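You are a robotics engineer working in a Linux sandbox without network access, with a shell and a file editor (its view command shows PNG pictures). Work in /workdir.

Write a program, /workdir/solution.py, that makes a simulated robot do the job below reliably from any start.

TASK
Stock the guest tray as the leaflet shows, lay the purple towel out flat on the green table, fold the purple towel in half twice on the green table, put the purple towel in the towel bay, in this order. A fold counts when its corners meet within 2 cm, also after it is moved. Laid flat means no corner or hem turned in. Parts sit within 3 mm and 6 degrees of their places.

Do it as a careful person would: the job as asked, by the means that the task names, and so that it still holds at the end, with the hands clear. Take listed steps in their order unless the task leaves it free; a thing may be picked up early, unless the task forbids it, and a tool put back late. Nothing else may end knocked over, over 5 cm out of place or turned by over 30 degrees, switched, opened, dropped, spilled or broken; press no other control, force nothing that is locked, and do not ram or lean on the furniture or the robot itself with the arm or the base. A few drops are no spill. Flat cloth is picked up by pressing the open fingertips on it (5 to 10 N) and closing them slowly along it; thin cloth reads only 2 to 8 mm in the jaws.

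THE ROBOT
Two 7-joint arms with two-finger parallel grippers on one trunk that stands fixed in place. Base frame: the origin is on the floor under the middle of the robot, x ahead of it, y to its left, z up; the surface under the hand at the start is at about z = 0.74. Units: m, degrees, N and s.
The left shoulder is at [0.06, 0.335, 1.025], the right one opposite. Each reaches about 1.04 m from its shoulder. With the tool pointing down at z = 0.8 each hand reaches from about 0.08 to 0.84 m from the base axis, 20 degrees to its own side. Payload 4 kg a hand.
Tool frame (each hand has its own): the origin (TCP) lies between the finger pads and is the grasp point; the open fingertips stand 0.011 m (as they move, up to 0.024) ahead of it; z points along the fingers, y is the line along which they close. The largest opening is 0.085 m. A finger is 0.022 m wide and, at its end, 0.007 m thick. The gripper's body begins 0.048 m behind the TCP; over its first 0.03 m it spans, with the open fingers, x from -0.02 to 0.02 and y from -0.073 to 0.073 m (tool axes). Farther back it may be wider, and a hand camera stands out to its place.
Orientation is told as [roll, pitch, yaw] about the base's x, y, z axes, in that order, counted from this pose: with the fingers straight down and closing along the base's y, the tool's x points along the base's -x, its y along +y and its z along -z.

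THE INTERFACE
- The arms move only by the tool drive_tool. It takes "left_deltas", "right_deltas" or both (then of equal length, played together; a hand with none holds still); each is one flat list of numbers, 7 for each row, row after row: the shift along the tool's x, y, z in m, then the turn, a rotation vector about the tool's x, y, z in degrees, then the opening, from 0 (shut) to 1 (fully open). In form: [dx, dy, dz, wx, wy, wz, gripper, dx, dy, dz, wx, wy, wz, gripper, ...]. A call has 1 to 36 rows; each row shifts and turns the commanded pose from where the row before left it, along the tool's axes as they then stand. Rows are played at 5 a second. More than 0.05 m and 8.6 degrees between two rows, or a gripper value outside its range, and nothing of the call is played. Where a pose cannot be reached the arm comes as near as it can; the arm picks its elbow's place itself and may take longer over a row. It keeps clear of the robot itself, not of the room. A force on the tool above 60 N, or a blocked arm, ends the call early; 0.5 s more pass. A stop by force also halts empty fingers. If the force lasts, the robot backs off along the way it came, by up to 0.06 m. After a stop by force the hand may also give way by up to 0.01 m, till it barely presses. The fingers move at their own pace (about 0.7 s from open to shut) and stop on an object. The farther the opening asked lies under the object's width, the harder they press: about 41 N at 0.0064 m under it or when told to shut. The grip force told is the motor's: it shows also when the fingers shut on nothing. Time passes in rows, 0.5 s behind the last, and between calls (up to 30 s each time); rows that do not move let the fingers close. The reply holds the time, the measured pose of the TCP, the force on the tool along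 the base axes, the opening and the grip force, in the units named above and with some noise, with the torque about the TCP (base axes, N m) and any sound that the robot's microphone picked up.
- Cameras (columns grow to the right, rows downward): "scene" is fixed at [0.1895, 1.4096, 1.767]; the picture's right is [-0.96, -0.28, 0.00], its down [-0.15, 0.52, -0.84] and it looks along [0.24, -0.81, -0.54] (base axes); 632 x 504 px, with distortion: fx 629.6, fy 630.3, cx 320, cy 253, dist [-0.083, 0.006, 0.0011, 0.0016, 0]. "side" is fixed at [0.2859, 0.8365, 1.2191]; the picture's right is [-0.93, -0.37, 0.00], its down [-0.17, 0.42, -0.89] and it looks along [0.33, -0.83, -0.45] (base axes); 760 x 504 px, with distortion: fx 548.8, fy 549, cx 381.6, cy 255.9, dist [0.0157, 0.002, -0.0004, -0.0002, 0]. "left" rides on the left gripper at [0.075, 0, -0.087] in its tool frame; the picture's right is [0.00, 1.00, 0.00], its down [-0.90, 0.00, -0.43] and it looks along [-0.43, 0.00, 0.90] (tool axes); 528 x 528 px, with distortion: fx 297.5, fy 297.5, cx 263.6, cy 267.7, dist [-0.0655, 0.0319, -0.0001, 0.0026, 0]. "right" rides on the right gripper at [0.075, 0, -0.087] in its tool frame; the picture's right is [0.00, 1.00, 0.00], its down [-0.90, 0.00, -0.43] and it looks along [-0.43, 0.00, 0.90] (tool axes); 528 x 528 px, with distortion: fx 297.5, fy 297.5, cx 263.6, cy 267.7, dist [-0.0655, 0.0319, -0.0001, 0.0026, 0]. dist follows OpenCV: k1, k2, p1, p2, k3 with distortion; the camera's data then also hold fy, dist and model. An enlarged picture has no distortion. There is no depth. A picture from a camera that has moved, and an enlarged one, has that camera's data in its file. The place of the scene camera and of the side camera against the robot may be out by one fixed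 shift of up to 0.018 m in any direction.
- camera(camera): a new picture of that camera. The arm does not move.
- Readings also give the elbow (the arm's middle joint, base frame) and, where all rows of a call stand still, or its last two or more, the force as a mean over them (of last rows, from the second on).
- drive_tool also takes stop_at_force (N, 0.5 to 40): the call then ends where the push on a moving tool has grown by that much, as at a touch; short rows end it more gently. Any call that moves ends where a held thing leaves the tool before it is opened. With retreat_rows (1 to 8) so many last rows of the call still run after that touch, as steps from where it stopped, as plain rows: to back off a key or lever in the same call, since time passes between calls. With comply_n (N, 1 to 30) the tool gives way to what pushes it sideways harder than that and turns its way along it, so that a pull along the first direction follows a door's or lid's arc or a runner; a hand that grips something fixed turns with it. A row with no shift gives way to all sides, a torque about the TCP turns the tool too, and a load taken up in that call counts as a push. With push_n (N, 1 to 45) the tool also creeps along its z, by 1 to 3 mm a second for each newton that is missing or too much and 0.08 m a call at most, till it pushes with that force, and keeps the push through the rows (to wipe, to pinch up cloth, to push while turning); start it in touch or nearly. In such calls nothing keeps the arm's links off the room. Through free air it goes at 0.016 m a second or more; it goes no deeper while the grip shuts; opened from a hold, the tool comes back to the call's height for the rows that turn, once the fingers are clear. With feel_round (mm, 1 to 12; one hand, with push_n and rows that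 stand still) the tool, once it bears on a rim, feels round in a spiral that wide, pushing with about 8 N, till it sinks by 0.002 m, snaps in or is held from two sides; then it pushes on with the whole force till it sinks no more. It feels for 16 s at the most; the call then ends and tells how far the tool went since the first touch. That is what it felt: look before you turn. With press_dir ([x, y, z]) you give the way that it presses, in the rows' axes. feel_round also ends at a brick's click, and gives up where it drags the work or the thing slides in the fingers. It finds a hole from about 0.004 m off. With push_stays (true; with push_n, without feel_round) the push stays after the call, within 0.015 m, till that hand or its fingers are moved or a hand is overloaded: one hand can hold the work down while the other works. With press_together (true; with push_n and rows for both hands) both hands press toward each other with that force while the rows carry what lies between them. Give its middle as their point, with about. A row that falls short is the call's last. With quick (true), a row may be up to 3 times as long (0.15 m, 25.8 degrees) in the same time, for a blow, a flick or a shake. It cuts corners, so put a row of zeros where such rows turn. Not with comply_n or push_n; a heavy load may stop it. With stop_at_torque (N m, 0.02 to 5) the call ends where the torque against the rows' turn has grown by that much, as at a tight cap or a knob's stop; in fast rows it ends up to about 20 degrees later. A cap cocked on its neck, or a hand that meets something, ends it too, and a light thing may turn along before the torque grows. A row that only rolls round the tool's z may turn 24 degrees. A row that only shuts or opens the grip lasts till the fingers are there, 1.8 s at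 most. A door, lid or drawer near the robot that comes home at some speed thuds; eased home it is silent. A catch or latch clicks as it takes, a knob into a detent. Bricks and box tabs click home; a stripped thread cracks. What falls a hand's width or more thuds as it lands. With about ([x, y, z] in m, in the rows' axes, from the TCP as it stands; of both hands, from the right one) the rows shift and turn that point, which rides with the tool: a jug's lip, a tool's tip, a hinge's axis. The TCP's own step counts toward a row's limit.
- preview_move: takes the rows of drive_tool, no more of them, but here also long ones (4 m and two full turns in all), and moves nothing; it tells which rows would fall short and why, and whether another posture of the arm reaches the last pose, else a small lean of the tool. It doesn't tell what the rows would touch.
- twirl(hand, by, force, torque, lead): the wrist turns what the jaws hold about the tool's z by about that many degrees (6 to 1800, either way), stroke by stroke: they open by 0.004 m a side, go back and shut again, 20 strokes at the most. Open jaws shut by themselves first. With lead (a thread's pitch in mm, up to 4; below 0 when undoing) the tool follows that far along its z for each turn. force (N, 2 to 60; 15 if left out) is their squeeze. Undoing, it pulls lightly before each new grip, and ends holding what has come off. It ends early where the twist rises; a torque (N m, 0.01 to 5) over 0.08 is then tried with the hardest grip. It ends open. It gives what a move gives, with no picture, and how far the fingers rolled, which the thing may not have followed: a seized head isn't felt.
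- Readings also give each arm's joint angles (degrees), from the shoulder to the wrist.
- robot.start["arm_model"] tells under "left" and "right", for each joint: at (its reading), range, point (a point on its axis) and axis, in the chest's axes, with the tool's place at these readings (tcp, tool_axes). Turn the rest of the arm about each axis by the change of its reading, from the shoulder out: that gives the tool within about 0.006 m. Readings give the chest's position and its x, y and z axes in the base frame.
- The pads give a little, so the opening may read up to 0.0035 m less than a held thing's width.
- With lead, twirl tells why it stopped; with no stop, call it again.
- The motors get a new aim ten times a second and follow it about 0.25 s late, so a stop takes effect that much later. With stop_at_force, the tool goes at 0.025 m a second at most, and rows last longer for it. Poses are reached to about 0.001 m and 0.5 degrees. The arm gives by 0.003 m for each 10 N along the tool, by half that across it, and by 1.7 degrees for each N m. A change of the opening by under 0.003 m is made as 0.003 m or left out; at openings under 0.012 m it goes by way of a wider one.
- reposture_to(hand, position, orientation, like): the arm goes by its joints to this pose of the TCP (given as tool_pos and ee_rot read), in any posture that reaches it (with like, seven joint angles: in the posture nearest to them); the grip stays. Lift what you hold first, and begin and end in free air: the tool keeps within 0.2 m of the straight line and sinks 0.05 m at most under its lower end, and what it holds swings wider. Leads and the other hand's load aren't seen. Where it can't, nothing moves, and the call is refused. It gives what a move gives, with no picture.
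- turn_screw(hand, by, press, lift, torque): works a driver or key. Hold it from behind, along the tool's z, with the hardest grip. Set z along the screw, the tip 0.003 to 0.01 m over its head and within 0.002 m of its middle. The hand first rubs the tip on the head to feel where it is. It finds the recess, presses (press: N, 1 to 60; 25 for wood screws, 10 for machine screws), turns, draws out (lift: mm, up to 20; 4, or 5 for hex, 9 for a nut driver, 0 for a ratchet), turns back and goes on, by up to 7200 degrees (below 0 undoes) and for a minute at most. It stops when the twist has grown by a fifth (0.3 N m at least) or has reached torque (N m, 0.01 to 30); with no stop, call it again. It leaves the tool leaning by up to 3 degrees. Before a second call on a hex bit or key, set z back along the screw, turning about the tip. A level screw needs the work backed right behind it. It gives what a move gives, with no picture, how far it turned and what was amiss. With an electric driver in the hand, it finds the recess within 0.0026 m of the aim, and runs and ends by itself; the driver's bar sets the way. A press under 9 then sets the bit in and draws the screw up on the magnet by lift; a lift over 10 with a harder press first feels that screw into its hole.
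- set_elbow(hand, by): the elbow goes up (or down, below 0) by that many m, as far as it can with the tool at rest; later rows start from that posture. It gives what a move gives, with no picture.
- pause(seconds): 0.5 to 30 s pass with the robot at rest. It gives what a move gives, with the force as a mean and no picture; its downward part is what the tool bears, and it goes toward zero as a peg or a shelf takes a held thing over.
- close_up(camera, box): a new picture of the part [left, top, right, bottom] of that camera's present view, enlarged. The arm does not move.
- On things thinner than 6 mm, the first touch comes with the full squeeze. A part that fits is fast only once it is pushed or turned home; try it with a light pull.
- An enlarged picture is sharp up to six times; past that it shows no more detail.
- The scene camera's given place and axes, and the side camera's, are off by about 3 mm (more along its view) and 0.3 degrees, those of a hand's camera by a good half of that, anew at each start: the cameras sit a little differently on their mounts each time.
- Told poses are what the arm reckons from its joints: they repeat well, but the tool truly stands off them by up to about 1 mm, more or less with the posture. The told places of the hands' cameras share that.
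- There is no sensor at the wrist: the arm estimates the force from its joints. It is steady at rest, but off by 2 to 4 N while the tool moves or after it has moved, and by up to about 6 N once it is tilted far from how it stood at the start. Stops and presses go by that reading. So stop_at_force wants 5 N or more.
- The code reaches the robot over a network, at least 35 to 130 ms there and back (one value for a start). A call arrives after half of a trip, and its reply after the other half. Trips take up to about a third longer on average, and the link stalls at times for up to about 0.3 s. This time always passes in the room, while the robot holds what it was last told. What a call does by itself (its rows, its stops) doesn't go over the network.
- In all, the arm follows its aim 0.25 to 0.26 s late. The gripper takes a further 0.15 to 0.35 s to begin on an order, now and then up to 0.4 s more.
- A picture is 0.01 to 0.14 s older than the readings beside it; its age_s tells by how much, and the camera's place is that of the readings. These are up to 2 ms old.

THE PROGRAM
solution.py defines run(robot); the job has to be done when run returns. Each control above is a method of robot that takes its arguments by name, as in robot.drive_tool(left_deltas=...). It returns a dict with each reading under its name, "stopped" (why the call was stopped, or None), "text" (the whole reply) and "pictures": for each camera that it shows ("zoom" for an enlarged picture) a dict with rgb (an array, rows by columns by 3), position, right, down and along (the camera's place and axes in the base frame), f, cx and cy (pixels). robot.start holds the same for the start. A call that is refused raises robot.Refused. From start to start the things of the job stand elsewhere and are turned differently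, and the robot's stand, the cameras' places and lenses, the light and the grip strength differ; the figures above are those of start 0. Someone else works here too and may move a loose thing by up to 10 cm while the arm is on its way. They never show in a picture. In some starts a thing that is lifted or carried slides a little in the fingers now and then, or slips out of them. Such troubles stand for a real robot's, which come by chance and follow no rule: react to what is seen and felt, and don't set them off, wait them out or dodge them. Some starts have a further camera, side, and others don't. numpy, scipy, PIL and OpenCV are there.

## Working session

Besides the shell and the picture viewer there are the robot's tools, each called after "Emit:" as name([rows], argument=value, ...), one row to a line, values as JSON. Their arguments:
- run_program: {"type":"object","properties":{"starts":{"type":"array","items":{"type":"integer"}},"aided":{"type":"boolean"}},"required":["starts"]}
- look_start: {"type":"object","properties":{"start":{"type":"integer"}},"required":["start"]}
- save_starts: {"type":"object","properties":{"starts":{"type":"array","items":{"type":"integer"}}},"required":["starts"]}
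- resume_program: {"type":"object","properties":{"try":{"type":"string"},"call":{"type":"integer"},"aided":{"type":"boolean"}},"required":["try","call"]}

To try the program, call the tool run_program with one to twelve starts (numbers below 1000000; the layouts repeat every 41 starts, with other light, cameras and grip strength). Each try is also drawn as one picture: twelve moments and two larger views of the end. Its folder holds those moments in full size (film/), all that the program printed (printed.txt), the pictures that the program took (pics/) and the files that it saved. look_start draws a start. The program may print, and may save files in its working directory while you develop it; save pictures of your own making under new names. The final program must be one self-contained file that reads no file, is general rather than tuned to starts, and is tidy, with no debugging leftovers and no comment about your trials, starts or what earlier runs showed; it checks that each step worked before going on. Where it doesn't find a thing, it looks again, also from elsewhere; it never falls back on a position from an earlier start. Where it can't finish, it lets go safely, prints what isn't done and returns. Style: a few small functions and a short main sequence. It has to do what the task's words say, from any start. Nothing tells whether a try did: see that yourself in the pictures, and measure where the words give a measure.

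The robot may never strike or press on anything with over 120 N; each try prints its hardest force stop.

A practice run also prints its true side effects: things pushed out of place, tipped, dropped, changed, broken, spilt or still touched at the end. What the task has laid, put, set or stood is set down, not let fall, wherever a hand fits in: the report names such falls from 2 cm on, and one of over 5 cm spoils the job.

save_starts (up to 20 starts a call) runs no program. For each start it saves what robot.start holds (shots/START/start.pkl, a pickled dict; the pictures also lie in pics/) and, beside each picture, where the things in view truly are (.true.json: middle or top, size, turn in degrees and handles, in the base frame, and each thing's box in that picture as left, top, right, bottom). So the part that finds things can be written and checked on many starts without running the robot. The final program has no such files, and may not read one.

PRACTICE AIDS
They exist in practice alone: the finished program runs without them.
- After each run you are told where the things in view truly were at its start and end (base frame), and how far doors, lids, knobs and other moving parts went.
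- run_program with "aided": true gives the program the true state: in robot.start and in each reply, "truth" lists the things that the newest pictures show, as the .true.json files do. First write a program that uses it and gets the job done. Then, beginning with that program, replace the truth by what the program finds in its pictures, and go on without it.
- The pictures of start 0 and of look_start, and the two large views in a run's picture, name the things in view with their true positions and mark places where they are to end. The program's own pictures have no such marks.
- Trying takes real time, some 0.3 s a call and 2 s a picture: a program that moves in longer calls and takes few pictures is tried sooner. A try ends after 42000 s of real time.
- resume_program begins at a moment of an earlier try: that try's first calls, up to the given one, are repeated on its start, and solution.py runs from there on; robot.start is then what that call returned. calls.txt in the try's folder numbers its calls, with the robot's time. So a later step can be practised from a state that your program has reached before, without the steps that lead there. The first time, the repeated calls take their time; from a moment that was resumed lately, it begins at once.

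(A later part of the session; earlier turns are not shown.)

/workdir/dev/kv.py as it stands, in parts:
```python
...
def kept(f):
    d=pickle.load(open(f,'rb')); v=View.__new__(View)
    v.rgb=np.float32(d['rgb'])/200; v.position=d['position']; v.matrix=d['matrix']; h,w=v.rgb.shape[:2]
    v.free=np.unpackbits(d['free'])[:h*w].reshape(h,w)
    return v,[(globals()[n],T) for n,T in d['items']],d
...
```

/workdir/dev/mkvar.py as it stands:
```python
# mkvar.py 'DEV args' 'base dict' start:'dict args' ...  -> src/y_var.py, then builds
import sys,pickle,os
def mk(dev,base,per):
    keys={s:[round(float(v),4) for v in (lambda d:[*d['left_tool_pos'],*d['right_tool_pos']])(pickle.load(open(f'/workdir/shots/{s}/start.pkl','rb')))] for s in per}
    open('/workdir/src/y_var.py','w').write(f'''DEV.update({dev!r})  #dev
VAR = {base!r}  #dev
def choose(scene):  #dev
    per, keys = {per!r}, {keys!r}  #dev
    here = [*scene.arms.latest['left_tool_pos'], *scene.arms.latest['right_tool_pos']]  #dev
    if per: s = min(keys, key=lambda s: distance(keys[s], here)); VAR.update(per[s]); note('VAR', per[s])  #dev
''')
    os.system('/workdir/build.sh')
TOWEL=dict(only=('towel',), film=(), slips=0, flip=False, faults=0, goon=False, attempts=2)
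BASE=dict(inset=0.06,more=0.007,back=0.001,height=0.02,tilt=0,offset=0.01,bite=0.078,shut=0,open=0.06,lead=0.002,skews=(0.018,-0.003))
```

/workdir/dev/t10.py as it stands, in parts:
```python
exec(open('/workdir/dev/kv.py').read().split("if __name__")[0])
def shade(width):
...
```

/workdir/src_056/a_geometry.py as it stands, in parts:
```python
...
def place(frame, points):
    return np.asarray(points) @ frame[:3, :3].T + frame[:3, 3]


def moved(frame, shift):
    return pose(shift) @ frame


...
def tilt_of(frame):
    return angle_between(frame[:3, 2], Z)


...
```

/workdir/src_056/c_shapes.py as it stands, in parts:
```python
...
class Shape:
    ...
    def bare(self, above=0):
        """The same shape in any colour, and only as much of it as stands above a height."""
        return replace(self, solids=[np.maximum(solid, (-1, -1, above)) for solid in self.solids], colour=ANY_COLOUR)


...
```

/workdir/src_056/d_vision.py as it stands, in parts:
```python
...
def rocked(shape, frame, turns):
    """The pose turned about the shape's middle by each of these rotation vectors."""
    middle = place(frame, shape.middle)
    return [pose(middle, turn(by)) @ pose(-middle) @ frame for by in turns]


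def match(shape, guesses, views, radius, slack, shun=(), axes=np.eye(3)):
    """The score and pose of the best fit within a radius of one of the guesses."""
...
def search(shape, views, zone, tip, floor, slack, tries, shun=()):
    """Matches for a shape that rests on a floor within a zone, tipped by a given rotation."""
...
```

```bash
cd /workdir; cat > dev/lw.py <<'EOF'
# lowering statistics by part
import sys,re,glob,collections
K=collections.defaultdict(list)
for run in sys.argv[1:]:
  for d in sorted(glob.glob(f'/workdir/runs/{run}_start*')):
    try: L=open(d+'/log.txt').read().split('\n')
    except OSError: continue
    seq=[];sc=''
    for l in L:
        if m:=re.search(r'\] seat ',l): seq=[]
        if m:=re.search(r'felt (\S+)',l): seq.append('f'+m.group(1))
        if m:=re.search(r'lowered ([a-z ]+) (\S+)',l): seq.append(m.group(2))
        if m:=re.search(r'again (\S+)',l): seq[-1]+='>'+m.group(1)
        if m:=re.search(r'seated/free (\S+) (\S+)',l): sc='%d'%round(100*(float(m.group(2))-float(m.group(1))))
        if (m:=re.search(r'\] check ([a-z ]+) [0-9.]+ \[(.*?)\] (\S+)(.*)',l)):
            t=re.search(r'tilt (\S+) z (\S+)',m.group(4))
            K[m.group(1)].append(' '.join(seq)+' r'+sc+' dz'+m.group(2).split(',')[2].strip()+(' T%s,%s'%(t.group(1),t.group(2)[2:]) if t else ''))
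for k,v in K.items(): print('##',k,len(v)); print(' | '.join(v))
EOF
python3 dev/lw.py 040 041 042 043 044 05[0-9] 2>&1 | cut -c1-2600
```

```text
## cup 42
0.0 r1 dz-2 T0,791 | 0.3 r0 dz10 T0,791 | 0.2 r0 dz3 T0,791 | -0.1 r0 dz0 T0,791 | 0.0 r0 dz6 T0,791 | 1.2 r0 dz-1 T0,791 | 0.3 r0 dz-3 T0,791 | 0.1 r1 dz-4 T0,791 | 0.2 r1 dz-5 T0,791 | -0.0 r0 dz3 T0,791 | 6.6>6.0 6.4>6.0 6.5>5.7 6.2>5.5 -1.0 r0 dz-7 T0,791 | 0.2 r0 dz-6 T0,791 | 0.2 r1 dz0 T0,791 | 0.0 r0 dz6 T0,791 | -1.0 r0 dz1 T0,791 | -0.0 r1 dz-4 T0,791 | -0.0 r0 dz-2 T0,791 | -0.3 r0 dz-6 T0,791 | 0.1 r1 dz2 T0,791 | -0.0 r1 dz-4 T0,791 | 7.4>6.4 0.5 r1 dz-4 T0,791 | 0.6 r1 dz-2 T0,791 | 0.0 r0 dz3 T0,791 | 6.7>5.4 r0 dz0 T0,791 | 0.1 r1 dz-5 T0,791 | -0.0 r0 dz-5 T0,791 | 0.1 r0 dz-1 T0,791 | -0.1 r1 dz4 T0,791 | 0.2 r1 dz-3 | -0.1 r0 dz-2 | 0.1 r1 dz-2 | 0.2 r0 dz-1 | 1.3 r1 dz-3 | -0.2 r2 dz-6 | -0.3 r1 dz0 | -0.2 r1 dz-3 T0,791 | 0.1 r0 dz-2 T0,791 | 0.4 r0 dz-1 T0,791 | -0.1 r0 dz-4 T0,791 | -0.1 r0 dz-3 T0,791 | 0.3 r1 dz4 T0,791 | -0.1 r0 dz-1 T0,791
## lid 37
-1.0 r0 dz1 T0,836 | -0.6 r-1 dz4 T0,836 | -1.1 r-1 dz2 T0,836 | -0.8 r-2 dz3 T0,836 | -1.3 r-2 dz1 T0,836 | -1.0 r-1 dz2 T0,836 | -0.7 r-1 dz-1 T0,836 | -1.1 r-1 dz2 T0,836 | -0.9 r1 dz-1 T0,836 | -0.9 r-2 dz2 T0,836 | -1.1 r0 dz0 T0,836 | -1.4 r4 dz0 T0,836 | -1.2 r-2 dz2 T0,836 | -0.8 r-1 dz3 T0,836 | -0.9 r0 dz-3 T0,836 | -1.2 r-1 dz0 T0,836 | -1.0 r0 dz2 T0,836 | -1.0 r-1 dz-1 T0,836 | -1.0 r-1 dz-1 T0,836 | -1.0 r0 dz3 T0,836 | -0.9 r0 dz-1 T0,836 | 0.9 r0 dz-3 T0,836 | -0.9 r-1 dz-1 T0,836 | -1.1 r-1 dz0 | -1.1 r0 dz-1 | -1.4 r1 dz-2 | -0.7 r-1 dz3 | -1.1 r3 dz1 | -1.3 r-1 dz1 | -0.9 r0 dz2 | -0.8 r2 dz0 T0,836 | -1.0 r1 dz1 T0,836 | -1.1 r-2 dz1 T0,836 | -0.6 r1 dz-1 T0,836 | -1.0 r1 dz-1 T0,836 | -1.0 r-1 dz2 T0,836 | -1.1 r0 dz0 T0,836
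## toothbrush box 80
9.9>0.1 r0 dz1 T0,825 | -1.1 r1 dz2 T0,825 | 0.4 r0 dz7 T0,825 | 2.2>1.9 r1 dz2 T0,825 | 0.1 r0 dz3 T0,825 | -0.4 r0 dz1 T0,825 | -0.1 r0 dz1 T0,825 | -0.0 r0 dz-2 T0,825 | 0.4 r0 dz-2 T0,825 | -0.2 r1 dz-2 T0,825 | 0.1 r0 dz3 T0,825 | 19.6 19.9 25.3 18.1 20.2 24.6 18.5 -0.1 r0 dz3 T0,825 | 0.1 r0 dz2 T0,825 | -0.0 r0 dz1 T0,825 | 0.3 r0 dz0 T0,825 | 0.1 r0 dz3 T0,825 | 0.2 r2 dz0 T0,825 | 0.1 r0 dz-1 T0,825 | 0.0 r1 dz3 T0,825 | 0.6 r0 dz0 T0,825 | 0.1 r0 dz1 T0,825 | 0.6 r-2 dz0 T0,825 | 0.1 r0 dz-5 T0,825 | 0.3 r0 dz-5 T0,825 | 0.0 r0 dz-2 T0,825 | -0.2 r0 dz2 T0,825 | 0.4 r1 dz-2 T0,825 | 0.5 r0 dz2 T0,825 | -0.1 r0 dz0 T0,825 | 0.2 r-1 dz0 T0,825 | -0.1 r0 dz-3 T0,825 | 0.8 r0 dz-1 T0,825 | 0.1 r1 dz-3 T180,825 | 0.2 r0 dz0 T0,825 | 0.1 r2 dz-1 T0,825 | 0.1 r0 dz3 T0,825 | 0.0 r1 dz-1 T0,825 | 0.0 r0 dz-4 T0,825 | 2.0>1.9 r0 dz1 | 0.2 r-1 dz1 | -0.0 r0 dz3 | 0.5 r0 dz-2 | 0.0 r0 dz-1 | 0.2 r1 dz-4 | -0.2 r-2 dz1 | 0.2 r-1 dz3 | -1.2 r0 dz-1 | 2.2>2.2 r1 dz0 | 0.1 r0 dz0 | 0.1 r1 dz2 | 2.5>2.2 r0 dz1 | -0.0 r0 dz3 | 0.1 r1 dz-6 T0,825 | 15.6 f-6.7 1.3 r0 dz-1 T0,825 | 4.5>4.0 r0 dz4 T0,825 | 19.2 f-3.2 -0.8 r0 dz3 T0,825 | -0.1 r1 dz-2 T0,825 | 15.3 f-6.4 -1.7 r-1 dz1 T0,825 | 0.4 r0 dz-2 T0,825 | 20.7 f-3.2 0.1 r1 dz-1 T0,825 | 21.2 f-4.0 0.6 r0 dz-1 T0,825 | -0.0 r1 dz-4 T0,825 | 16.5 f-5.5 0.8 r1 dz-3 T0,825 | 3.7>3.5 r0 dz-3 T0,825 | -0.0 r0 dz0 T0,825 | 0.0 r1 dz2 T0,825 | f-0.8 0.6 r0 dz-2 T0,825 | f-0.8 0.4 r1 dz-2 T0,825 | f-0.7 0.8 r0 dz-1 T0,825 | f-0.6 0.6 r0 dz-1 T0,825 | f1.2 1.2 r-1 dz2 T0,825 | f-6.8 -1.5 r0 dz-1 T0,825 | f-0.6 0.6 r1 dz-4 T0,825 | f-0.3 0.3 r-1 dz0 T0,825 | f-0.7 0.7 r-1 dz-4 T0,825 | f-0.3 0.8 r1 dz2 T0,825 | f-0.1 0.6 r0 dz4 T0,825 | f-0.4 0.5 r0 dz0 T0,825 | f-0.1 0.5 r0 dz-2 T0,825 | f-0.6 0.5 r1 dz0 T0,825
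## soap dish 33
-1.0 r1 dz-7 T0,769 | 5.3 -0.9 r0 dz5 T0,769 | 4.6 -0.6 r0 dz-10 T0,769 | -0.7 r0 dz-9 T0,769 | -1.4 r0 dz-9 T0,769 | -0.5 r0 dz-2 T0,769 | -1.1 r0 dz-15 T0,769 | -1.2 r0 dz-10 T0,769 | -1.1 r1 dz-9 T0,769 | -1.3 r0 dz-9 T0,769 | -1.4 r0 dz-17 T0,769 | -1.4 r1 dz-18 T0,769 | -1.0 r1 dz-14 T0,769 | 7.6 -0.7 r1 dz-9 T0,769 | -1.0 r0 dz-9 T0,769 | -0.7 r0 dz-14 T0,769 | 4.7 4.7 -0.5 r1 dz-10 T0,769 | 3.8 5.1 -0.2 r1 dz-8 T0,769 | -1.2 r0 dz-17 T0,769 | -1.2 r0 dz-8 | -0.8 r0 dz-14 | -0.9 r1 dz-15 | -1.4 r0 dz-12 | -1.2 r1 dz-16 | 4.3 5.3 -1.0 r1 dz-17 | -0.9 r0 dz-11 | 4.4 -1.3 r0 dz-13 T0,769 | -0.9 r0 dz-11 T0,769 | 7.2 -0.9 r0 dz-13 T0,769 | 4.4 -0.5 r3 dz-13 T0,769 | 3.3>0.9 r4 dz2 T7,772 | -1.1 r0 dz-7 T0,769 | 4.3 -0.5 r0 dz-11 T0,769
## soap 33
-0.4 r0 dz-2 T0,776 | 1.1 r0 dz-2 T0,776 | 0.1 r-1 dz-2 T0,776 | -0.2 r1 dz-1 T0,776 | 0.1 r1 dz-2 T0,776 | -0.1 r0 dz-1 T0,776 | 0.1 r-1 dz-4 T0,776 | -0.0 r0 dz4 T0,776 | -0.0 r0 dz1 T0,776 | -0.0 r0 dz-1 T0,776 | 0.1 r0 dz-5 T0,776 | -0.1 r-1 dz2 T0,776 | -2.1 r1 dz-4 T0,776 | -0.0 r-1 dz-1 T0,776 | -0.9 r0 dz-3 T0,776 | 0.3 r-1 dz-6 T0,776 | 0.1 r0 dz-6 T0,776 | 0.3 r1 dz-6 T0,776 | -1.5 r0 dz4 T0,776 | 0.0 r1 dz-5 | 0.4 r0 dz-4 | 0.3 r0 dz-7 | -0.4 r0 dz-4 | -1.3 r0 dz-5 | -1.3 r0 dz-5 | 0.2 r0 dz-3 | -0.3 r0 dz-7 T0,776 | 0.4 r0 dz-5 T0,776 | 0.1 r0 dz-4 T0,776 | -0.0 r1 dz-4 T0,776 | 5.0>4.3 r0 dz3 T7,779 | 0.1 r0 dz0 T0,776 | -0.8 r0 dz-2 T0,776
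## shampoo 34
0.1 r0 dz0 T0,788 | 0.6 r0 dz8 T0,788 | 0.4 r0 dz6 T0,788 | 0.2 r0 dz6 T0,788 | 0.2 r0 dz4 T0,788 | -0.3 r0 dz6 T0,788 | 0.1 r0 dz2 T0,788 | 0.1 r0 dz7 T0,788 | 0.1 r0 dz0 T0,788 | 0.6 r0 dz4 T0,788 | 2.2>2.2 r0 dz2 T0,788 | 0.1 r-1 dz-5 T0,788 | -0.4 r0 dz0 T0,788 | 0.0 r1 dz8 T0,788 | 0.0 r0 dz5 T0,788 | 0.1 r0 dz2 T0,788 | -0.3 r0 dz0 T0,788 | 0.0 r0 dz3 T0,788 | -0.6 r1 dz-2 T0,788 | 0.2 r0 dz1 | -0.3 r0 dz6 | -0.1 r1 dz-4 | 0.1 r0 dz5 | 2.4>2.3 r0 dz-2 | 0.1 r1 dz3 | -0.2 r0 dz5 | -0.2 r0 dz3 T0,788 | 0.1 r1 dz1 T0,788 | -0.2 r1 dz1 T0,788 | -0.1 r0 dz-1 T0,788 | 0.4 r0 dz0 T0,788 | 0.2 r0 dz5 T0,788 | 0.1 r1 dz3 T0,788 | -0.1 r0 dz1 T0,788
## body wash 34
-0.8 r0 dz2 T0,788 | 1.3 r1 dz8 T0,788 | 0.0 r0 dz4 T0,788 | 0.0 r0 dz4 T0,788 | -0.0 r0 dz3 T0,788 | 0.1 r1 dz5 T0,788 | -0.1 r0 dz2 T0,788 | 0.3 r-1 dz3 T0,788 | 0.1 r-1 dz2 T0,788 | 0.2 r0 dz-1 T0,788 | -0.1 r0 dz4 T0,788 | -0.2 r0 dz-2 T0,788 | 0.2 r1 dz2 T0,788 | 0.3 r0 dz2 T0,788 | 1.6>1.5 r2 dz0 T0,788 | -0.2 r1 dz3 T0,788 | 0.1 r1 dz2 T0,788 | -0.0 r0 dz0 T0,788 | -0.3 r0 dz-3 T0,788 | -0.0 r1 dz1 | 0.0 r1 dz5 | 0.0 r0 dz-2 | -0.1 r1 dz-5 | 0.4 r1 dz4 | -0.2 r0 dz3 | -0.1 r1 dz1 | 0.1 r0 dz2 | -0.0 r1 dz0 T0,788 | 0.3 r1 dz4 T0,788 | -0.0 r1 dz-1 T0,788 | -0.0 r0 dz0 T0,788 | 0.1 r1 dz-2 T0,788 | 0.2 r0 dz3 T0,788 | -0.0 r0 dz0 T0,788
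```

```bash
cd /workdir; cat src/e_scene.py | grep -v '#dev$' | sed -n 1,120p
```

```text
# ---------------------------------------------------------------- the scene

@dataclass(eq=False)
class Thing:
    name: str
    shape: Shape
    frame: np.ndarray = None  # where it was last seen
    lost: bool = True

    @property
    def middle(self):
        return place(self.frame, self.shape.middle)

    def covers(self, points):
        """Whether points lie within its footprint."""
        if self.frame is None:
            return np.zeros(points.shape[:-1], bool)
        return (abs(place(inverse(self.frame), points)) < self.shape.size / 2)[..., :2].all(-1)


@dataclass(eq=False)
class Part(Thing):
    seat: tuple = None  # where it belongs, in the tray's frame (mm)
    rim: float = TRAY_TOP  # the height at which it enters its seat (mm)
    pinch: float = 0  # how high above its foot the fingertips end (mm)
    width: float = None  # what the jaws close on, if it is round (mm)
    seated: bool = False
    fell_at: np.ndarray = None  # where it slipped out of the fingers
    missed_at: tuple = ()  # where it seemed to be, but was not to be had

    @property
    def depth(self):
        """How far it goes into its seat."""
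        return (self.rim - self.seat[2]) / 1000

    def missed(self, why):
        """Note that it is not to be had where it seemed to be."""
        self.lost, self.missed_at = True, (*self.missed_at, self.middle)
        return Trouble(why)


def parts_in_order():
    """The leaflet's steps."""
    return [Part('cup', CUP, seat=(*CUP_HOLE, 14), pinch=52, width=56),
            Part('lid', LID, seat=(*CUP_HOLE, 83), rim=89, pinch=15.5, width=15),
            *[Part('toothbrush box', BOX, seat=(*slot, 5), pinch=126) for slot in BOX_SLOTS],
            Part('soap dish', DISH, seat=(*DISH_RECESS, 21), pinch=9),
            Part('soap', SOAP, seat=(*DISH_RECESS, 24), rim=39, pinch=16),
            Part('shampoo', BLUE_BOTTLE, seat=(*BOTTLE_HOLES[0], 5), pinch=50, width=30),
            Part('body wash', PINK_BOTTLE, seat=(*BOTTLE_HOLES[1], 5), pinch=50, width=30)]


def attitudes(shape):
    """(odds, rotations, height of the floor) for the ways in which a part may stand, lie or lean, likeliest first."""
    ways = [(1, [np.eye(3)]), (0.9, shape.sides), (0.75, [turn(X, 180)])]
    ways += [(0.75, [turn(axis, tilt) for axis in ((Y, X) if shape.symmetry else (Y,))]) for tilt in (35, 60, 120)]
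    floors = [(1, 0.005), (0.95, 0.025), (0.85, 0.015)]
    return sorted([(odds * less, tips, floor) for odds, tips in ways for less, floor in floors], key=by_score, reverse=True)


LOOKOUTS = [((0.41, 0.14), (0.41, -0.2)), ((0.61, 0.28), (0.63, -0.36)), ((0.45, 0.38), (0.48, -0.52))]
PARKING = {'left': (0.45, 0.38), 'right': (0.48, -0.52)}
TOUR_SHIFTS = [(0, 0), (0, -0.03), (0.02, -0.08), (-0.03, 0.07)]
LEVEL = (20, 20, 1, 0.2, 0.2, 5)
LOOSE = (10, 10, 4, 8, 8, 15)


class Scene:
    """What the hand cameras have shown of the table and the things on it."""

    def __init__(self, arms):
        self.arms = arms
        self.tray, self.board, self.leaflet = Thing('tray', TRAY), Thing('board', BOARD), Thing('leaflet', LEAFLET)
        self.parts = parts_in_order()
        self.holders = []
        self.mounts, self.balances = {}, {}
        self.table = self.bare = self.towel = np.zeros(GRID.shape[:2], bool)
        self.tours, self.hem = 0, None

    def shoot(self, hand):
        picture = self.arms.call('camera', camera=hand.name)['pictures'][hand.name]
        hand.resume()
        return picture, hand.aim, min(hand.reading('width'), JAWS)

    def look(self, hand):
        return View(*self.shoot(hand), self.mounts[hand], self.balances[hand])

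    def lookout(self, hand, spot, height=1.1):
        """A pose from which the hand's camera looks out over the table."""
        point = np.array([*spot, height])
        return tool_pose(point, heading(point - hand.shoulder) + 30 * hand.side)

    def tour(self):
        """Pictures from all lookouts, taken from somewhat other places on each tour."""
        shift = TOUR_SHIFTS[self.tours % len(TOUR_SHIFTS)]
        self.tours += 1
        shots = {hand: [] for hand in self.arms.hands}
        for spots in LOOKOUTS:
            for hand, spot in sorted(zip(self.arms.hands, spots), key=lambda pair: pair[0].side * pair[0].aim[1, 3]):
                travel(self, hand, self.lookout(hand, np.add(spot, shift)), JAWS).play()
            for hand in self.arms.hands:
                shots[hand].append(self.shoot(hand))
        return shots

    def settle_in(self):
        """Take a known posture, calibrate both cameras and find everything."""
        for hand, spot in zip(self.arms.hands, LOOKOUTS[0]):
            hand.reposture(self.lookout(hand, spot))
        shots = self.tour()
        for hand, taken in shots.items():
            self.mounts[hand] = camera_mount(taken)
            table = np.median([View(*shot, self.mounts[hand]).table_colour() for shot in taken], axis=0)
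            self.balances[hand] = np.array([0.6, 0.75, 0.66]) / table
        self.survey(shots)
        self.holders = [Thing('holder', HOLDER, part.frame) for part in self.parts if part.shape is BOX and not part.lost]

    def survey(self, shots):
        """Find everything in the pictures of a tour."""
        views = [View(*shot, self.mounts[hand], self.balances[hand]) for hand in shots for shot in shots[hand]]
```

```bash
cd /workdir; ls runs/*/v*soapdish_check0.pkl | wc -l; cat dev/lib.py | head -60; cat dev/kv.py; grep -n "^def \|^class " src/d_vision.py; sed -n '/^def match/,/^def [a-l]/p' src/d_vision.py | head -60
```

```text
49
import sys,glob,types
sys.path.insert(0,'/workdir/dev')
from common import load,truth,sheet,label
import pickle, time
exec(''.join(open(f).read() for f in sorted(glob.glob('/workdir/src/*.py'))))
np.set_printoptions(precision=4,suppress=True,linewidth=200)
def draw(view,items,scale=2,crop=None,im=None):
    im=cv2.resize(np.uint8(np.clip(view.rgb,0,1)*255),None,fx=scale,fy=scale,interpolation=cv2.INTER_CUBIC)
    for shape,frame in items:
        p,n,r=outline(shape,frame,view)
        for (u,v),s in zip(view.project(p),view.sees(p)):
            if abs(u)<2000 and abs(v)<2000: cv2.circle(im,(int(round((u+.5)*scale-.5)),int(round((v+.5)*scale-.5))),1 if scale>2 else 0,(255,0,0) if s else (0,0,255),-1)
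    if crop is not None:
        c,h=crop; u,v=(view.project(c)*scale).astype(int); h=int(h*scale)
        im=cv2.copyMakeBorder(im,h,h,h,h,cv2.BORDER_CONSTANT); u=np.clip(u,0,im.shape[1]-2*h); v=np.clip(v,0,im.shape[0]-2*h); im=im[v:v+2*h,u:u+2*h]
    return im
def balance(v,g=None):
    g=np.float32((0.6,0.75,0.66)/v.table_colour()) if g is None else g
    v.rgb=v.rgb*g; return g
def show(T): 
    return '%s yaw %.2f tilt %.2f'%(np.round(T[:3,3]*1000,2),heading(T[:3,0]),angle_between(T[:3,2],Z))
def toolof(d,h): return pose(d[h+'_tool_pos'],Rotation.from_euler('xyz',d[h+'_ee_rot'],degrees=True).as_matrix()@DOWN)
def survey_views(s,run='013'):
    P=pickle.load(open(f'runs/{run}_start{s}/survey.pkl','rb')); d=load(s); V={}
    for h in('left','right'):
        shots=[(d['pictures'][h],toolof(d,h),JAWS)]+[(p,p['tool'],p['width']) for p in P if p['hand']==h]
        m=camera_mount(shots); g=(0.6,0.75,0.66)/np.median([View(*x,m).table_colour() for x in shots],0)
        V[h]=[View(*x,m,g) for x in shots]; V[h+'m']=m
    return V
NAMES={'green rinsing cup':CUP,'green cup lid':LID,'toothbrush box':BOX,'white soap dish':DISH,'yellow soap bar':SOAP,'shampoo bottle':BLUE_BOTTLE,'body wash bottle':PINK_BOTTLE,'guest tray':TRAY,'leaflet':LEAFLET}
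class FakeRobot:
    class Refused(Exception): pass
def loadscene(f):
    d=pickle.load(open(f,'rb')); r=FakeRobot(); r.start=d['latest']; sc=Scene(Arms(r))
    for t,(n,F,lost,seated) in zip([sc.tray,sc.board,sc.leaflet,*sc.parts],d['things']):
        t.frame,t.lost=F,lost
        if seated is not None: t.seated=seated
    sc.holders=[Thing('holder',HOLDER,F) for F in d['holders']]
    N=GRID.shape[0]*GRID.shape[1]; sc.table,sc.bare,sc.towel=[np.unpackbits(m)[:N].reshape(GRID.shape[:2])>0 for m in d['maps']]
    sc.mounts={h:d['mounts'][h.name] for h in sc.arms.hands}; sc.balances={h:d['balances'][h.name] for h in sc.arms.hands}
    return sc
import json
def run_view(d,sc,f):
    """View from a run's saved picture; f = basename like 041_left"""
    h=f.split('_')[1]; hand=getattr(sc.arms,h); s=int(d.rstrip('/').split('start')[-1])
    def cam(p): return pose(p['position'],np.array([p['right'],p['down'],p['along']]).T)
    p=json.load(open(f'{d}/pics/{f}.json')); p['rgb']=cv2.imread(f'{d}/pics/{f}.png')[...,::-1].copy()
    p0=json.load(open(f'{d}/pics/000_{h}.json'))
    s0=load(s); rel=inverse(cam(s0['pictures'][h]))@toolof(s0,h)
    return View(p,cam(p)@rel,JAWS,sc.mounts[hand],sc.balances[hand])
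# contact sheet of kept views: python3 dev/kv.py out.png scale file...
import sys; exec(open('/workdir/dev/lib.py').read())
def kept(f):
    d=pickle.load(open(f,'rb')); v=View.__new__(View)
    v.rgb=np.float32(d['rgb'])/200; v.position=d['position']; v.matrix=d['matrix']; h,w=v.rgb.shape[:2]
    v.free=np.unpackbits(d['free'])[:h*w].reshape(h,w)
    return v,[(globals()[n],T) for n,T in d['items']],d
if __name__=='__main__':
    out=sys.argv[1]; sc=float(sys.argv[2]); ims=[]
    for f in sys.argv[3:]:
        v,items,d=kept(f); im=draw(v,items,sc); cv2.putText(im,f.split('/',1)[1][:40],(4,14),0,0.45,(255,255,0),1); ims.append(im)
    n=min(len(ims),int(1700//ims[0].shape[1]))
    while len(ims)%n: ims.append(ims[0]*0)
    cv2.imwrite(out,np.vstack([np.hstack(ims[i:i+n]) for i in range(0,len(ims),n)])[...,::-1])
12:class View:
94:def sample(image, pixels, method=cv2.INTER_LINEAR):
99:def on_grid(image, points):
104:def away_from(point):
109:def along_loop(view, corners):
123:def outline(shape, frame, view):
141:def nearest_edges(view, pixels, normals, on_rim, reach):
156:def refine(shape, frame, views, slack, axes=np.eye(3)):
177:def likeness(shape, frame, layers, shifts):
200:def sweep(shape, guesses, views, radius, pitch, shun=()):
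217:def rocked(shape, frame, turns):
223:def match(shape, guesses, views, radius, slack, shun=(), axes=np.eye(3)):
235:def contrast(view, frame, points, plain, normals):
243:def label_fit(shape, frame, view):
258:def label_aspect(frame, view):
263:def label_spin(shape, frame, views):
272:def label_belies(shape, frame, views):
278:def by_print(frame, views):
287:def overhead(views, images, points):
293:def candidates(shape, views, height, zone):
307:def resting(shape, rotation, point, floor):
313:def best_of(matches):
323:def search(shape, views, zone, tip, floor, slack, tries, shun=()):
335:def camera_mount(shots):
def match(shape, guesses, views, radius, slack, shun=(), axes=np.eye(3)):
    """The score and pose of the best fit within a radius of one of the guesses."""
    coarse = min(shape.size.max() / 30, radius / 3)
    fine = min(coarse / 2.3, 2.5 / max(view.pixels_per_metre(guesses[0][:3, 3]) for view in views))
    rough = [frame for _, frame in sweep(shape, guesses, views, radius, coarse, shun)[:4]]
    if min(slack[3:5]) > 5:
        rough += rocked(shape, rough[0], [turn(Z, yaw) @ X * tilt for tilt in (8, 16) for yaw in range(0, 360, 45)])
    close = [frame for _, frame in sweep(shape, rough, views, 1.9 * coarse, fine, shun)[:4]]
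    fitted = [refine(shape, frame, views, slack, axes) for frame in close]
    return sweep(shape, fitted, views, 0, 1e-4, shun)[0]


def contrast(view, frame, points, plain, normals):
```

```bash
cd /workdir; cat > dev/dc.py <<'EOF'
# the dish check on kept views: seated fit against free fits
import sys; src=open('/workdir/dev/kv.py').read().split("if __name__")[0]; exec(src)
name=sys.argv[1]; depth={'soapdish':0.005,'lid':0.006}[name]
for f in sorted(glob.glob(f'/workdir/runs/0[3-9]*/v*_{name}_check0.pkl')):
    v0,items,d=kept(f); v1,_,d1=kept(f.replace('check0','check1')); views=[v0,v1]; shape,home=items[0]; shape=shape.bare()
    t=[t for t in d1['truth'] or [] if ('dish' if name=='soapdish' else 'lid') in t['name']]
    score,frame=match(shape,[home],views,0.003,(2,2,0.5,0.5,0.5,3))
    r=match(shape,[moved(home,Z*depth*s) for s in (0,.5,1)],views,0.005,(3,3,2,4,4,3))
    tips=[moved(F,Z*0.003) for F in rocked(shape,home,[home[:3,:3]@a for a in (7*X,-7*X,5*Y,-5*Y)])]
    c=match(shape,tips,views,0.004,(3,3,2,2,2,3))
    dz=lambda F:(place(F,shape.middle)-place(home,shape.middle))[2]*1000
    print(f.split('/')[-2].replace('_start','_').ljust(8),(t[0]['tilt'],t[0]['centre'][2]) if t else '-','seated %.2f dz%4.1f | free %+.2f tilt %.1f dz%4.1f | cocked %+.2f tilt %.1f dz%4.1f'%(score,dz(frame),r[0]-score,tilt_of(r[1]),dz(r[1]),c[0]-score,tilt_of(c[1]),dz(c[1])))
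EOF
python3 dev/dc.py soapdish; python3 dev/kv.py view/a.png 1.5 runs/056_start358/v163_soapdish_check?.pkl
```

```text
035_0    (0, 0.769) seated 0.91 dz-1.3 | free +0.00 tilt 0.6 dz-1.9 | cocked -0.00 tilt 1.2 dz-1.7
035_10   (0, 0.769) seated 0.89 dz-1.4 | free +0.00 tilt 0.5 dz-1.9 | cocked +0.00 tilt 0.8 dz-2.0
035_11   (0, 0.769) seated 0.85 dz-1.2 | free -0.00 tilt 0.2 dz-1.5 | cocked -0.00 tilt 0.7 dz-1.2
035_13   (0, 0.769) seated 0.91 dz-1.7 | free +0.00 tilt 0.2 dz-2.4 | cocked +0.00 tilt 1.0 dz-2.1
035_15   (0, 0.769) seated 0.91 dz-1.0 | free -0.00 tilt 0.4 dz-1.1 | cocked +0.00 tilt 0.9 dz-0.9
035_20   (0, 0.769) seated 0.86 dz-1.0 | free +0.00 tilt 0.8 dz-1.2 | cocked +0.01 tilt 5.1 dz 0.1
036_10   (0, 0.769) seated 0.90 dz-1.1 | free +0.00 tilt 0.8 dz-1.3 | cocked +0.00 tilt 1.4 dz-1.1
036_15   (0, 0.769) seated 0.91 dz-1.1 | free +0.00 tilt 0.6 dz-1.5 | cocked +0.00 tilt 0.3 dz-1.5
036_2    (0, 0.769) seated 0.85 dz-0.1 | free +0.02 tilt 2.6 dz-1.7 | cocked +0.01 tilt 5.4 dz 0.3
036_24   (0, 0.769) seated 0.85 dz-1.6 | free +0.00 tilt 0.3 dz-2.0 | cocked +0.01 tilt 5.2 dz 1.6
036_3    (0, 0.769) seated 0.86 dz-1.9 | free +0.00 tilt 0.4 dz-2.5 | cocked +0.01 tilt 5.0 dz 0.2
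036_7    (0, 0.769) seated 0.88 dz-1.3 | free +0.00 tilt 0.3 dz-1.7 | cocked +0.00 tilt 0.7 dz-1.6
037_26   (0, 0.769) seated 0.91 dz-1.2 | free +0.00 tilt 0.6 dz-1.6 | cocked -0.00 tilt 1.3 dz-1.3
037_27   (0, 0.769) seated 0.87 dz-1.5 | free +0.00 tilt 0.5 dz-1.9 | cocked -0.01 tilt 4.2 dz 0.8
037_36   (0, 0.769) seated 0.85 dz-1.4 | free +0.00 tilt 0.3 dz-1.8 | cocked +0.02 tilt 3.1 dz-1.6
037_39   (0, 0.769) seated 0.92 dz-1.0 | free +0.00 tilt 0.0 dz-1.3 | cocked -0.00 tilt 0.7 dz-1.1
040_28   (0, 0.769) seated 0.78 dz-0.7 | free +0.01 tilt 0.6 dz-0.9 | cocked +0.01 tilt 1.2 dz-0.7
040_30   (0, 0.769) seated 0.86 dz 0.5 | free +0.00 tilt 0.6 dz 0.8 | cocked -0.00 tilt 2.3 dz 1.1
040_31   (0, 0.769) seated 0.88 dz-1.0 | free +0.00 tilt 0.2 dz-1.2 | cocked +0.00 tilt 0.7 dz-1.0
040_33   (0, 0.769) seated 0.88 dz-0.9 | free +0.00 tilt 0.4 dz-1.2 | cocked +0.00 tilt 1.1 dz-0.8
040_34   (0, 0.769) seated 0.89 dz-0.9 | free +0.00 tilt 0.3 dz-1.3 | cocked +0.00 tilt 0.5 dz-1.1
040_35   (0, 0.769) seated 0.92 dz-0.2 | free -0.00 tilt 0.6 dz-0.2 | cocked -0.00 tilt 0.6 dz-0.2
040_40   (0, 0.769) seated 0.92 dz-1.5 | free -0.00 tilt 0.2 dz-1.9 | cocked -0.00 tilt 0.0 dz-1.8
041_1    (0, 0.769) seated 0.92 dz-1.0 | free +0.00 tilt 0.6 dz-1.2 | cocked +0.00 tilt 0.8 dz-1.0
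041_12   (0, 0.769) seated 0.82 dz-0.9 | free +0.01 tilt 0.7 dz-2.2 | cocked +0.03 tilt 3.7 dz-1.7
041_14   (0, 0.769) seated 0.88 dz-0.9 | free +0.00 tilt 0.2 dz-1.2 | cocked +0.00 tilt 0.8 dz-0.9
041_16   (0, 0.769) seated 0.92 dz-1.7 | free +0.00 tilt 0.6 dz-2.1 | cocked +0.00 tilt 0.7 dz-2.1
041_17   (0, 0.769) seated 0.93 dz-1.8 | free +0.01 tilt 1.3 dz-2.3 | cocked +0.01 tilt 1.5 dz-2.3
041_6    (0, 0.769) seated 0.94 dz-1.4 | free +0.01 tilt 1.5 dz-2.5 | cocked +0.01 tilt 1.9 dz-2.3
041_9    (0, 0.769) seated 0.87 dz-0.9 | free +0.01 tilt 0.7 dz-1.2 | cocked +0.00 tilt 0.3 dz-1.0
042_18   (0, 0.769) seated 0.89 dz-0.9 | free +0.00 tilt 0.9 dz-1.1 | cocked +0.00 tilt 1.7 dz-1.1
042_19   (0, 0.769) seated 0.94 dz-1.4 | free +0.00 tilt 1.2 dz-1.8 | cocked +0.00 tilt 1.3 dz-1.8
042_21   (0, 0.769) seated 0.83 dz-1.0 | free +0.00 tilt 0.4 dz-1.3 | cocked +0.01 tilt 3.4 dz-1.1
042_23   (0, 0.769) seated 0.86 dz-0.8 | free +0.00 tilt 1.1 dz-0.8 | cocked +0.02 tilt 4.2 dz-0.4
042_25   (0, 0.769) seated 0.89 dz-1.7 | free -0.00 tilt 0.7 dz-2.1 | cocked +0.00 tilt 4.3 dz-1.2
052_208  - seated 0.88 dz-0.8 | free +0.00 tilt 0.6 dz-0.6 | cocked +0.00 tilt 4.9 dz 0.4
052_218  - seated 0.92 dz-1.4 | free +0.00 tilt 0.1 dz-1.8 | cocked +0.00 tilt 1.0 dz-1.6
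052_220  - seated 0.91 dz-1.5 | free +0.00 tilt 0.5 dz-1.9 | cocked +0.00 tilt 0.3 dz-1.9
052_225  - seated 0.87 dz-1.2 | free -0.00 tilt 0.2 dz-1.4 | cocked -0.01 tilt 0.8 dz-1.3
052_229  - seated 0.87 dz-1.6 | free +0.00 tilt 0.3 dz-2.1 | cocked +0.00 tilt 2.6 dz-1.6
052_232  - seated 0.84 dz-1.7 | free +0.01 tilt 0.4 dz-2.3 | cocked +0.01 tilt 0.4 dz-2.3
052_235  - seated 0.88 dz-1.1 | free +0.00 tilt 0.6 dz-1.4 | cocked +0.00 tilt 4.0 dz 0.3
056_335  (0, 0.769) seated 0.84 dz-1.3 | free +0.00 tilt 0.4 dz-2.1 | cocked -0.01 tilt 6.3 dz-0.5
056_339  (0, 0.769) seated 0.89 dz-1.1 | free -0.00 tilt 0.2 dz-1.3 | cocked -0.00 tilt 1.6 dz-0.9
056_343  (0, 0.769) seated 0.91 dz-1.3 | free +0.00 tilt 0.3 dz-1.8 | cocked +0.00 tilt 0.8 dz-1.6
056_352  (0, 0.769) seated 0.84 dz-1.3 | free +0.03 tilt 3.5 dz-1.2 | cocked +0.03 tilt 5.1 dz-0.7
056_358  (7, 0.772) seated 0.83 dz 0.2 | free +0.04 tilt 5.6 dz 0.4 | cocked +0.03 tilt 7.5 dz 0.5
056_362  (0, 0.769) seated 0.92 dz-0.7 | free +0.00 tilt 0.1 dz-0.8 | cocked +0.00 tilt 0.6 dz-0.8
056_364  (0, 0.769) seated 0.88 dz-1.1 | free +0.00 tilt 0.2 dz-1.2 | cocked +0.01 tilt 4.7 dz 0.6
```

View /workdir/view/a.png

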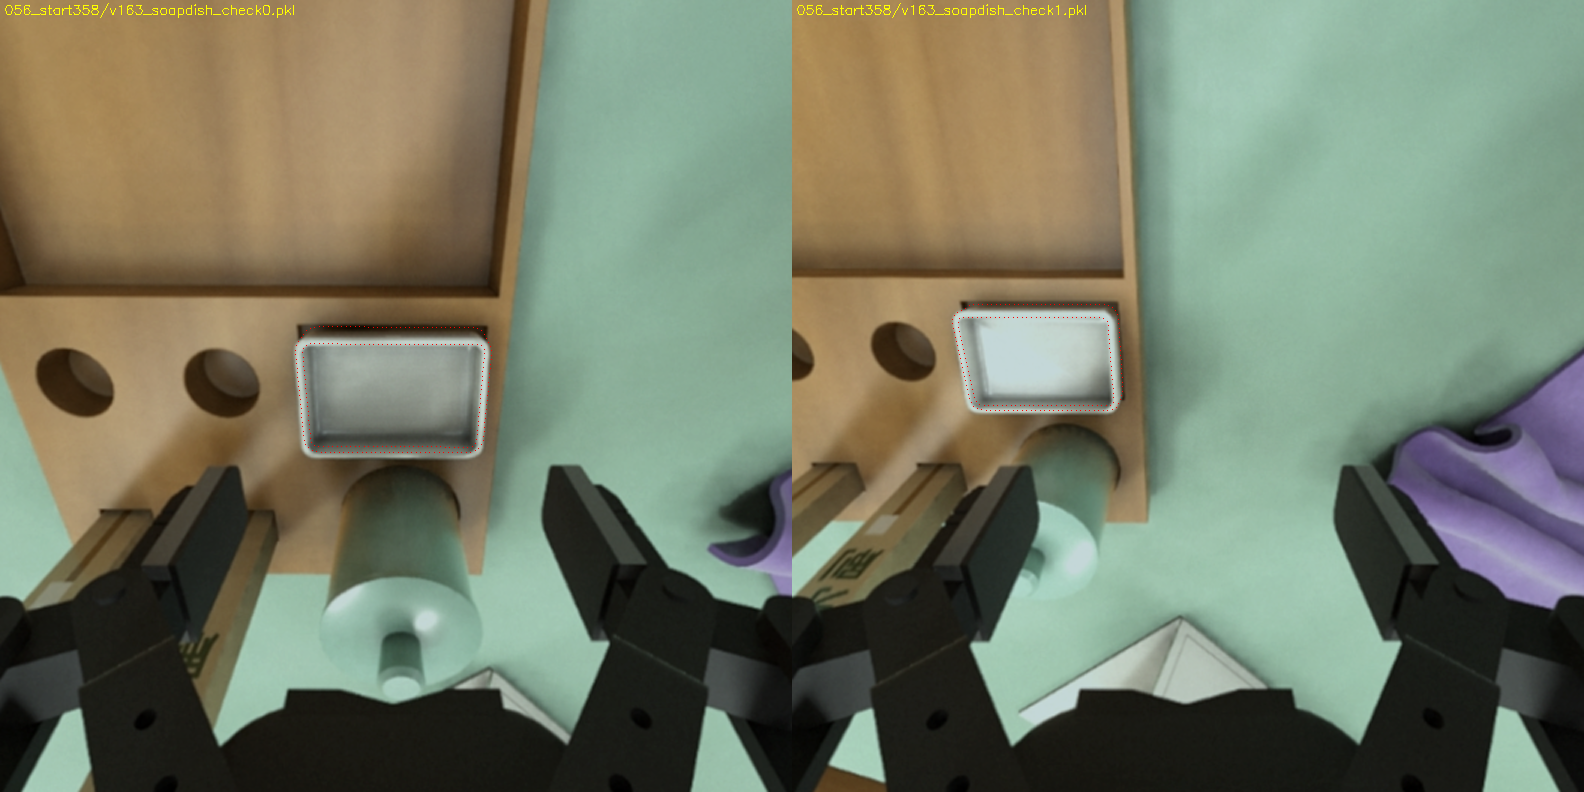

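```bash
cd /workdir; python3 dev/dc.py lid | awk '{ for(i=1;i<=NF;i++) if($i=="free" && $(i+1)+0>0.015) print }'; cat dev/mkres.py; ls dev; tail -32 runs/056_start339/calls.txt | cut -c1-150
```

```text
035_24   (12, 0.772) seated 0.14 dz-0.0 | free +0.03 tilt 1.6 dz 6.3 | cocked +0.01 tilt 7.1 dz 2.8
036_24   (0, 0.836) seated 0.60 dz-0.1 | free +0.05 tilt 2.4 dz-0.5 | cocked +0.03 tilt 3.0 dz 0.4
036_3    (0, 0.836) seated 0.59 dz 0.2 | free +0.03 tilt 3.1 dz 0.7 | cocked +0.01 tilt 3.8 dz 1.5
036_7    (0, 0.836) seated 0.57 dz 0.1 | free +0.03 tilt 2.7 dz 0.0 | cocked +0.02 tilt 3.8 dz 0.8
041_17   (0, 0.836) seated 0.57 dz 0.0 | free +0.04 tilt 2.3 dz-0.4 | cocked +0.03 tilt 3.6 dz 0.4
052_229  - seated 0.62 dz 0.1 | free +0.02 tilt 2.8 dz 0.4 | cocked +0.02 tilt 3.2 dz 0.9
056_335  (0, 0.836) seated 0.58 dz 0.0 | free +0.02 tilt 1.4 dz 0.2 | cocked -0.02 tilt 4.2 dz 1.5
# solution.py for resume_program: restores a dumped scene and runs a body
import pickle,base64,glob,zlib
from mkvar import *
def res(run,body,var,dev={}):
    mk(dict(TOWEL,**dev),var,{})
    s=pickle.load(open(sorted(glob.glob(f'/workdir/runs/{run}/s0*.pkl'))[0],'rb')); s.pop('all'); s.pop('latest')
    blob=base64.b64encode(zlib.compress(pickle.dumps(s))).decode()
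    open('/workdir/solution.py','a').write('''
import base64,zlib
def run(robot):
    d=pickle.loads(zlib.decompress(base64.b64decode(%r)))
    arms=Arms.__new__(Arms); arms.robot=robot; arms.latest=robot.start if 'left_tool_pos' in robot.start else robot.pause(seconds=0.5)
    arms.left,arms.right=arms.hands=Hand(arms,'left',1),Hand(arms,'right',-1)
    scene=sc=Scene(arms); watch(sc)
    for t,(n,F,lost,seated) in zip([sc.tray,sc.board,sc.leaflet,*sc.parts],d['things']):
        t.frame,t.lost=F,lost
        if seated is not None: t.seated=seated
    sc.holders=[Thing('holder',HOLDER,F) for F in d['holders']]
    N=GRID.shape[0]*GRID.shape[1]; sc.table,sc.bare,sc.towel=[np.unpackbits(m)[:N].reshape(GRID.shape[:2])>0 for m in d['maps']]
    sc.mounts={h:d['mounts'][h.name] for h in sc.arms.hands}; sc.balances={h:d['balances'][h.name] for h in sc.arms.hands}
    sc.towel=away_from(arms.right.aim[:3,3]/2+arms.left.aim[:3,3]/2)<0.08
    %s
''' % (blob,body))
ba.py
col.py
common.py
dc.py
e1.py
e10.py
e11.py
e12.py
e13.py
e14.py
e15.py
e16.py
e2.py
e20.py
e21.py
e3.py
e4.py
e5.py
e53.py
e53b.py
e54.py
e55.py
e56.py
e6.py
e7.py
e8.py
e9.py
exp_base.py
f2.py
f3.py
fb.py
fl.py
h_towel_old.py
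kv.py
labels.pkl
last.py
lib.py
ll.sh
lw.py
mkexp.py
mkres.py
mkvar.py
ov.py
ps.py
rp.py
rs.py
s1.py
sh.sh
st.py
st2.py
st3.py
st4.py
sub.py
t1.py
t10.py
t11.py
t12.py
t13.py
t14.py
t15.py
t16.py
t17.py
t18.py
t19.py
t2.py
t20.py
t21.py
t22.py
t23.py
t24.py
t25.py
t26.py
t27.py
t28.py
t29.py
t3.py
t30.py
t31.py
t32.py
t33.py
t34.py
t35.py
t36.py
t37.py
t38.py
t39.py
t4.py
t40.py
t41.py
t42.py
t43.py
t44.py
t45.py
t46.py
t47.py
t48.py
t49.py
t5.py
t50.py
t51.py
t52.py
t53.py
t54.py
t55.py
t56.py
t6.py
t60.py
t61.py
t62.py
t63.py
t64.py
t7.py
t70.py
t71.py
t72.py
t73.py
t74.py
t75.py
t8.py
t9.py
tl.sh
ts.py
tx.py
tz.py
var.py
x_box.py
xl.sh
y_exp_023.py
y_exp_033.py
y_rel.py
y_trial_old.py
zc.py
zr.py
303 654.9 s camera
304 655.1 s camera
305 656.4 s drive_tool
306 656.5 s camera
307 656.7 s camera
308 659.3 s drive_tool
309 662.6 s drive_tool
310 662.7 s camera
311 664.0 s drive_tool
312 667.9 s drive_tool
313 671.9 s drive_tool
314 676.0 s drive_tool
315 677.7 s drive_tool
316 677.8 s camera
317 681.5 s drive_tool
318 681.6 s camera
319 681.8 s camera
320 683.3 s drive_tool
321 683.6 s camera
322 683.8 s camera
323 686.7 s drive_tool
324 690.2 s drive_tool
325 690.3 s camera
326 691.6 s drive_tool
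327 695.5 s drive_tool
328 699.3 s drive_tool
329 706.2 s drive_tool
330 710.2 s drive_tool
331 713.3 s drive_tool
332 719.8 s drive_tool
333 719.9 s camera
334 721.8 s drive_tool
```

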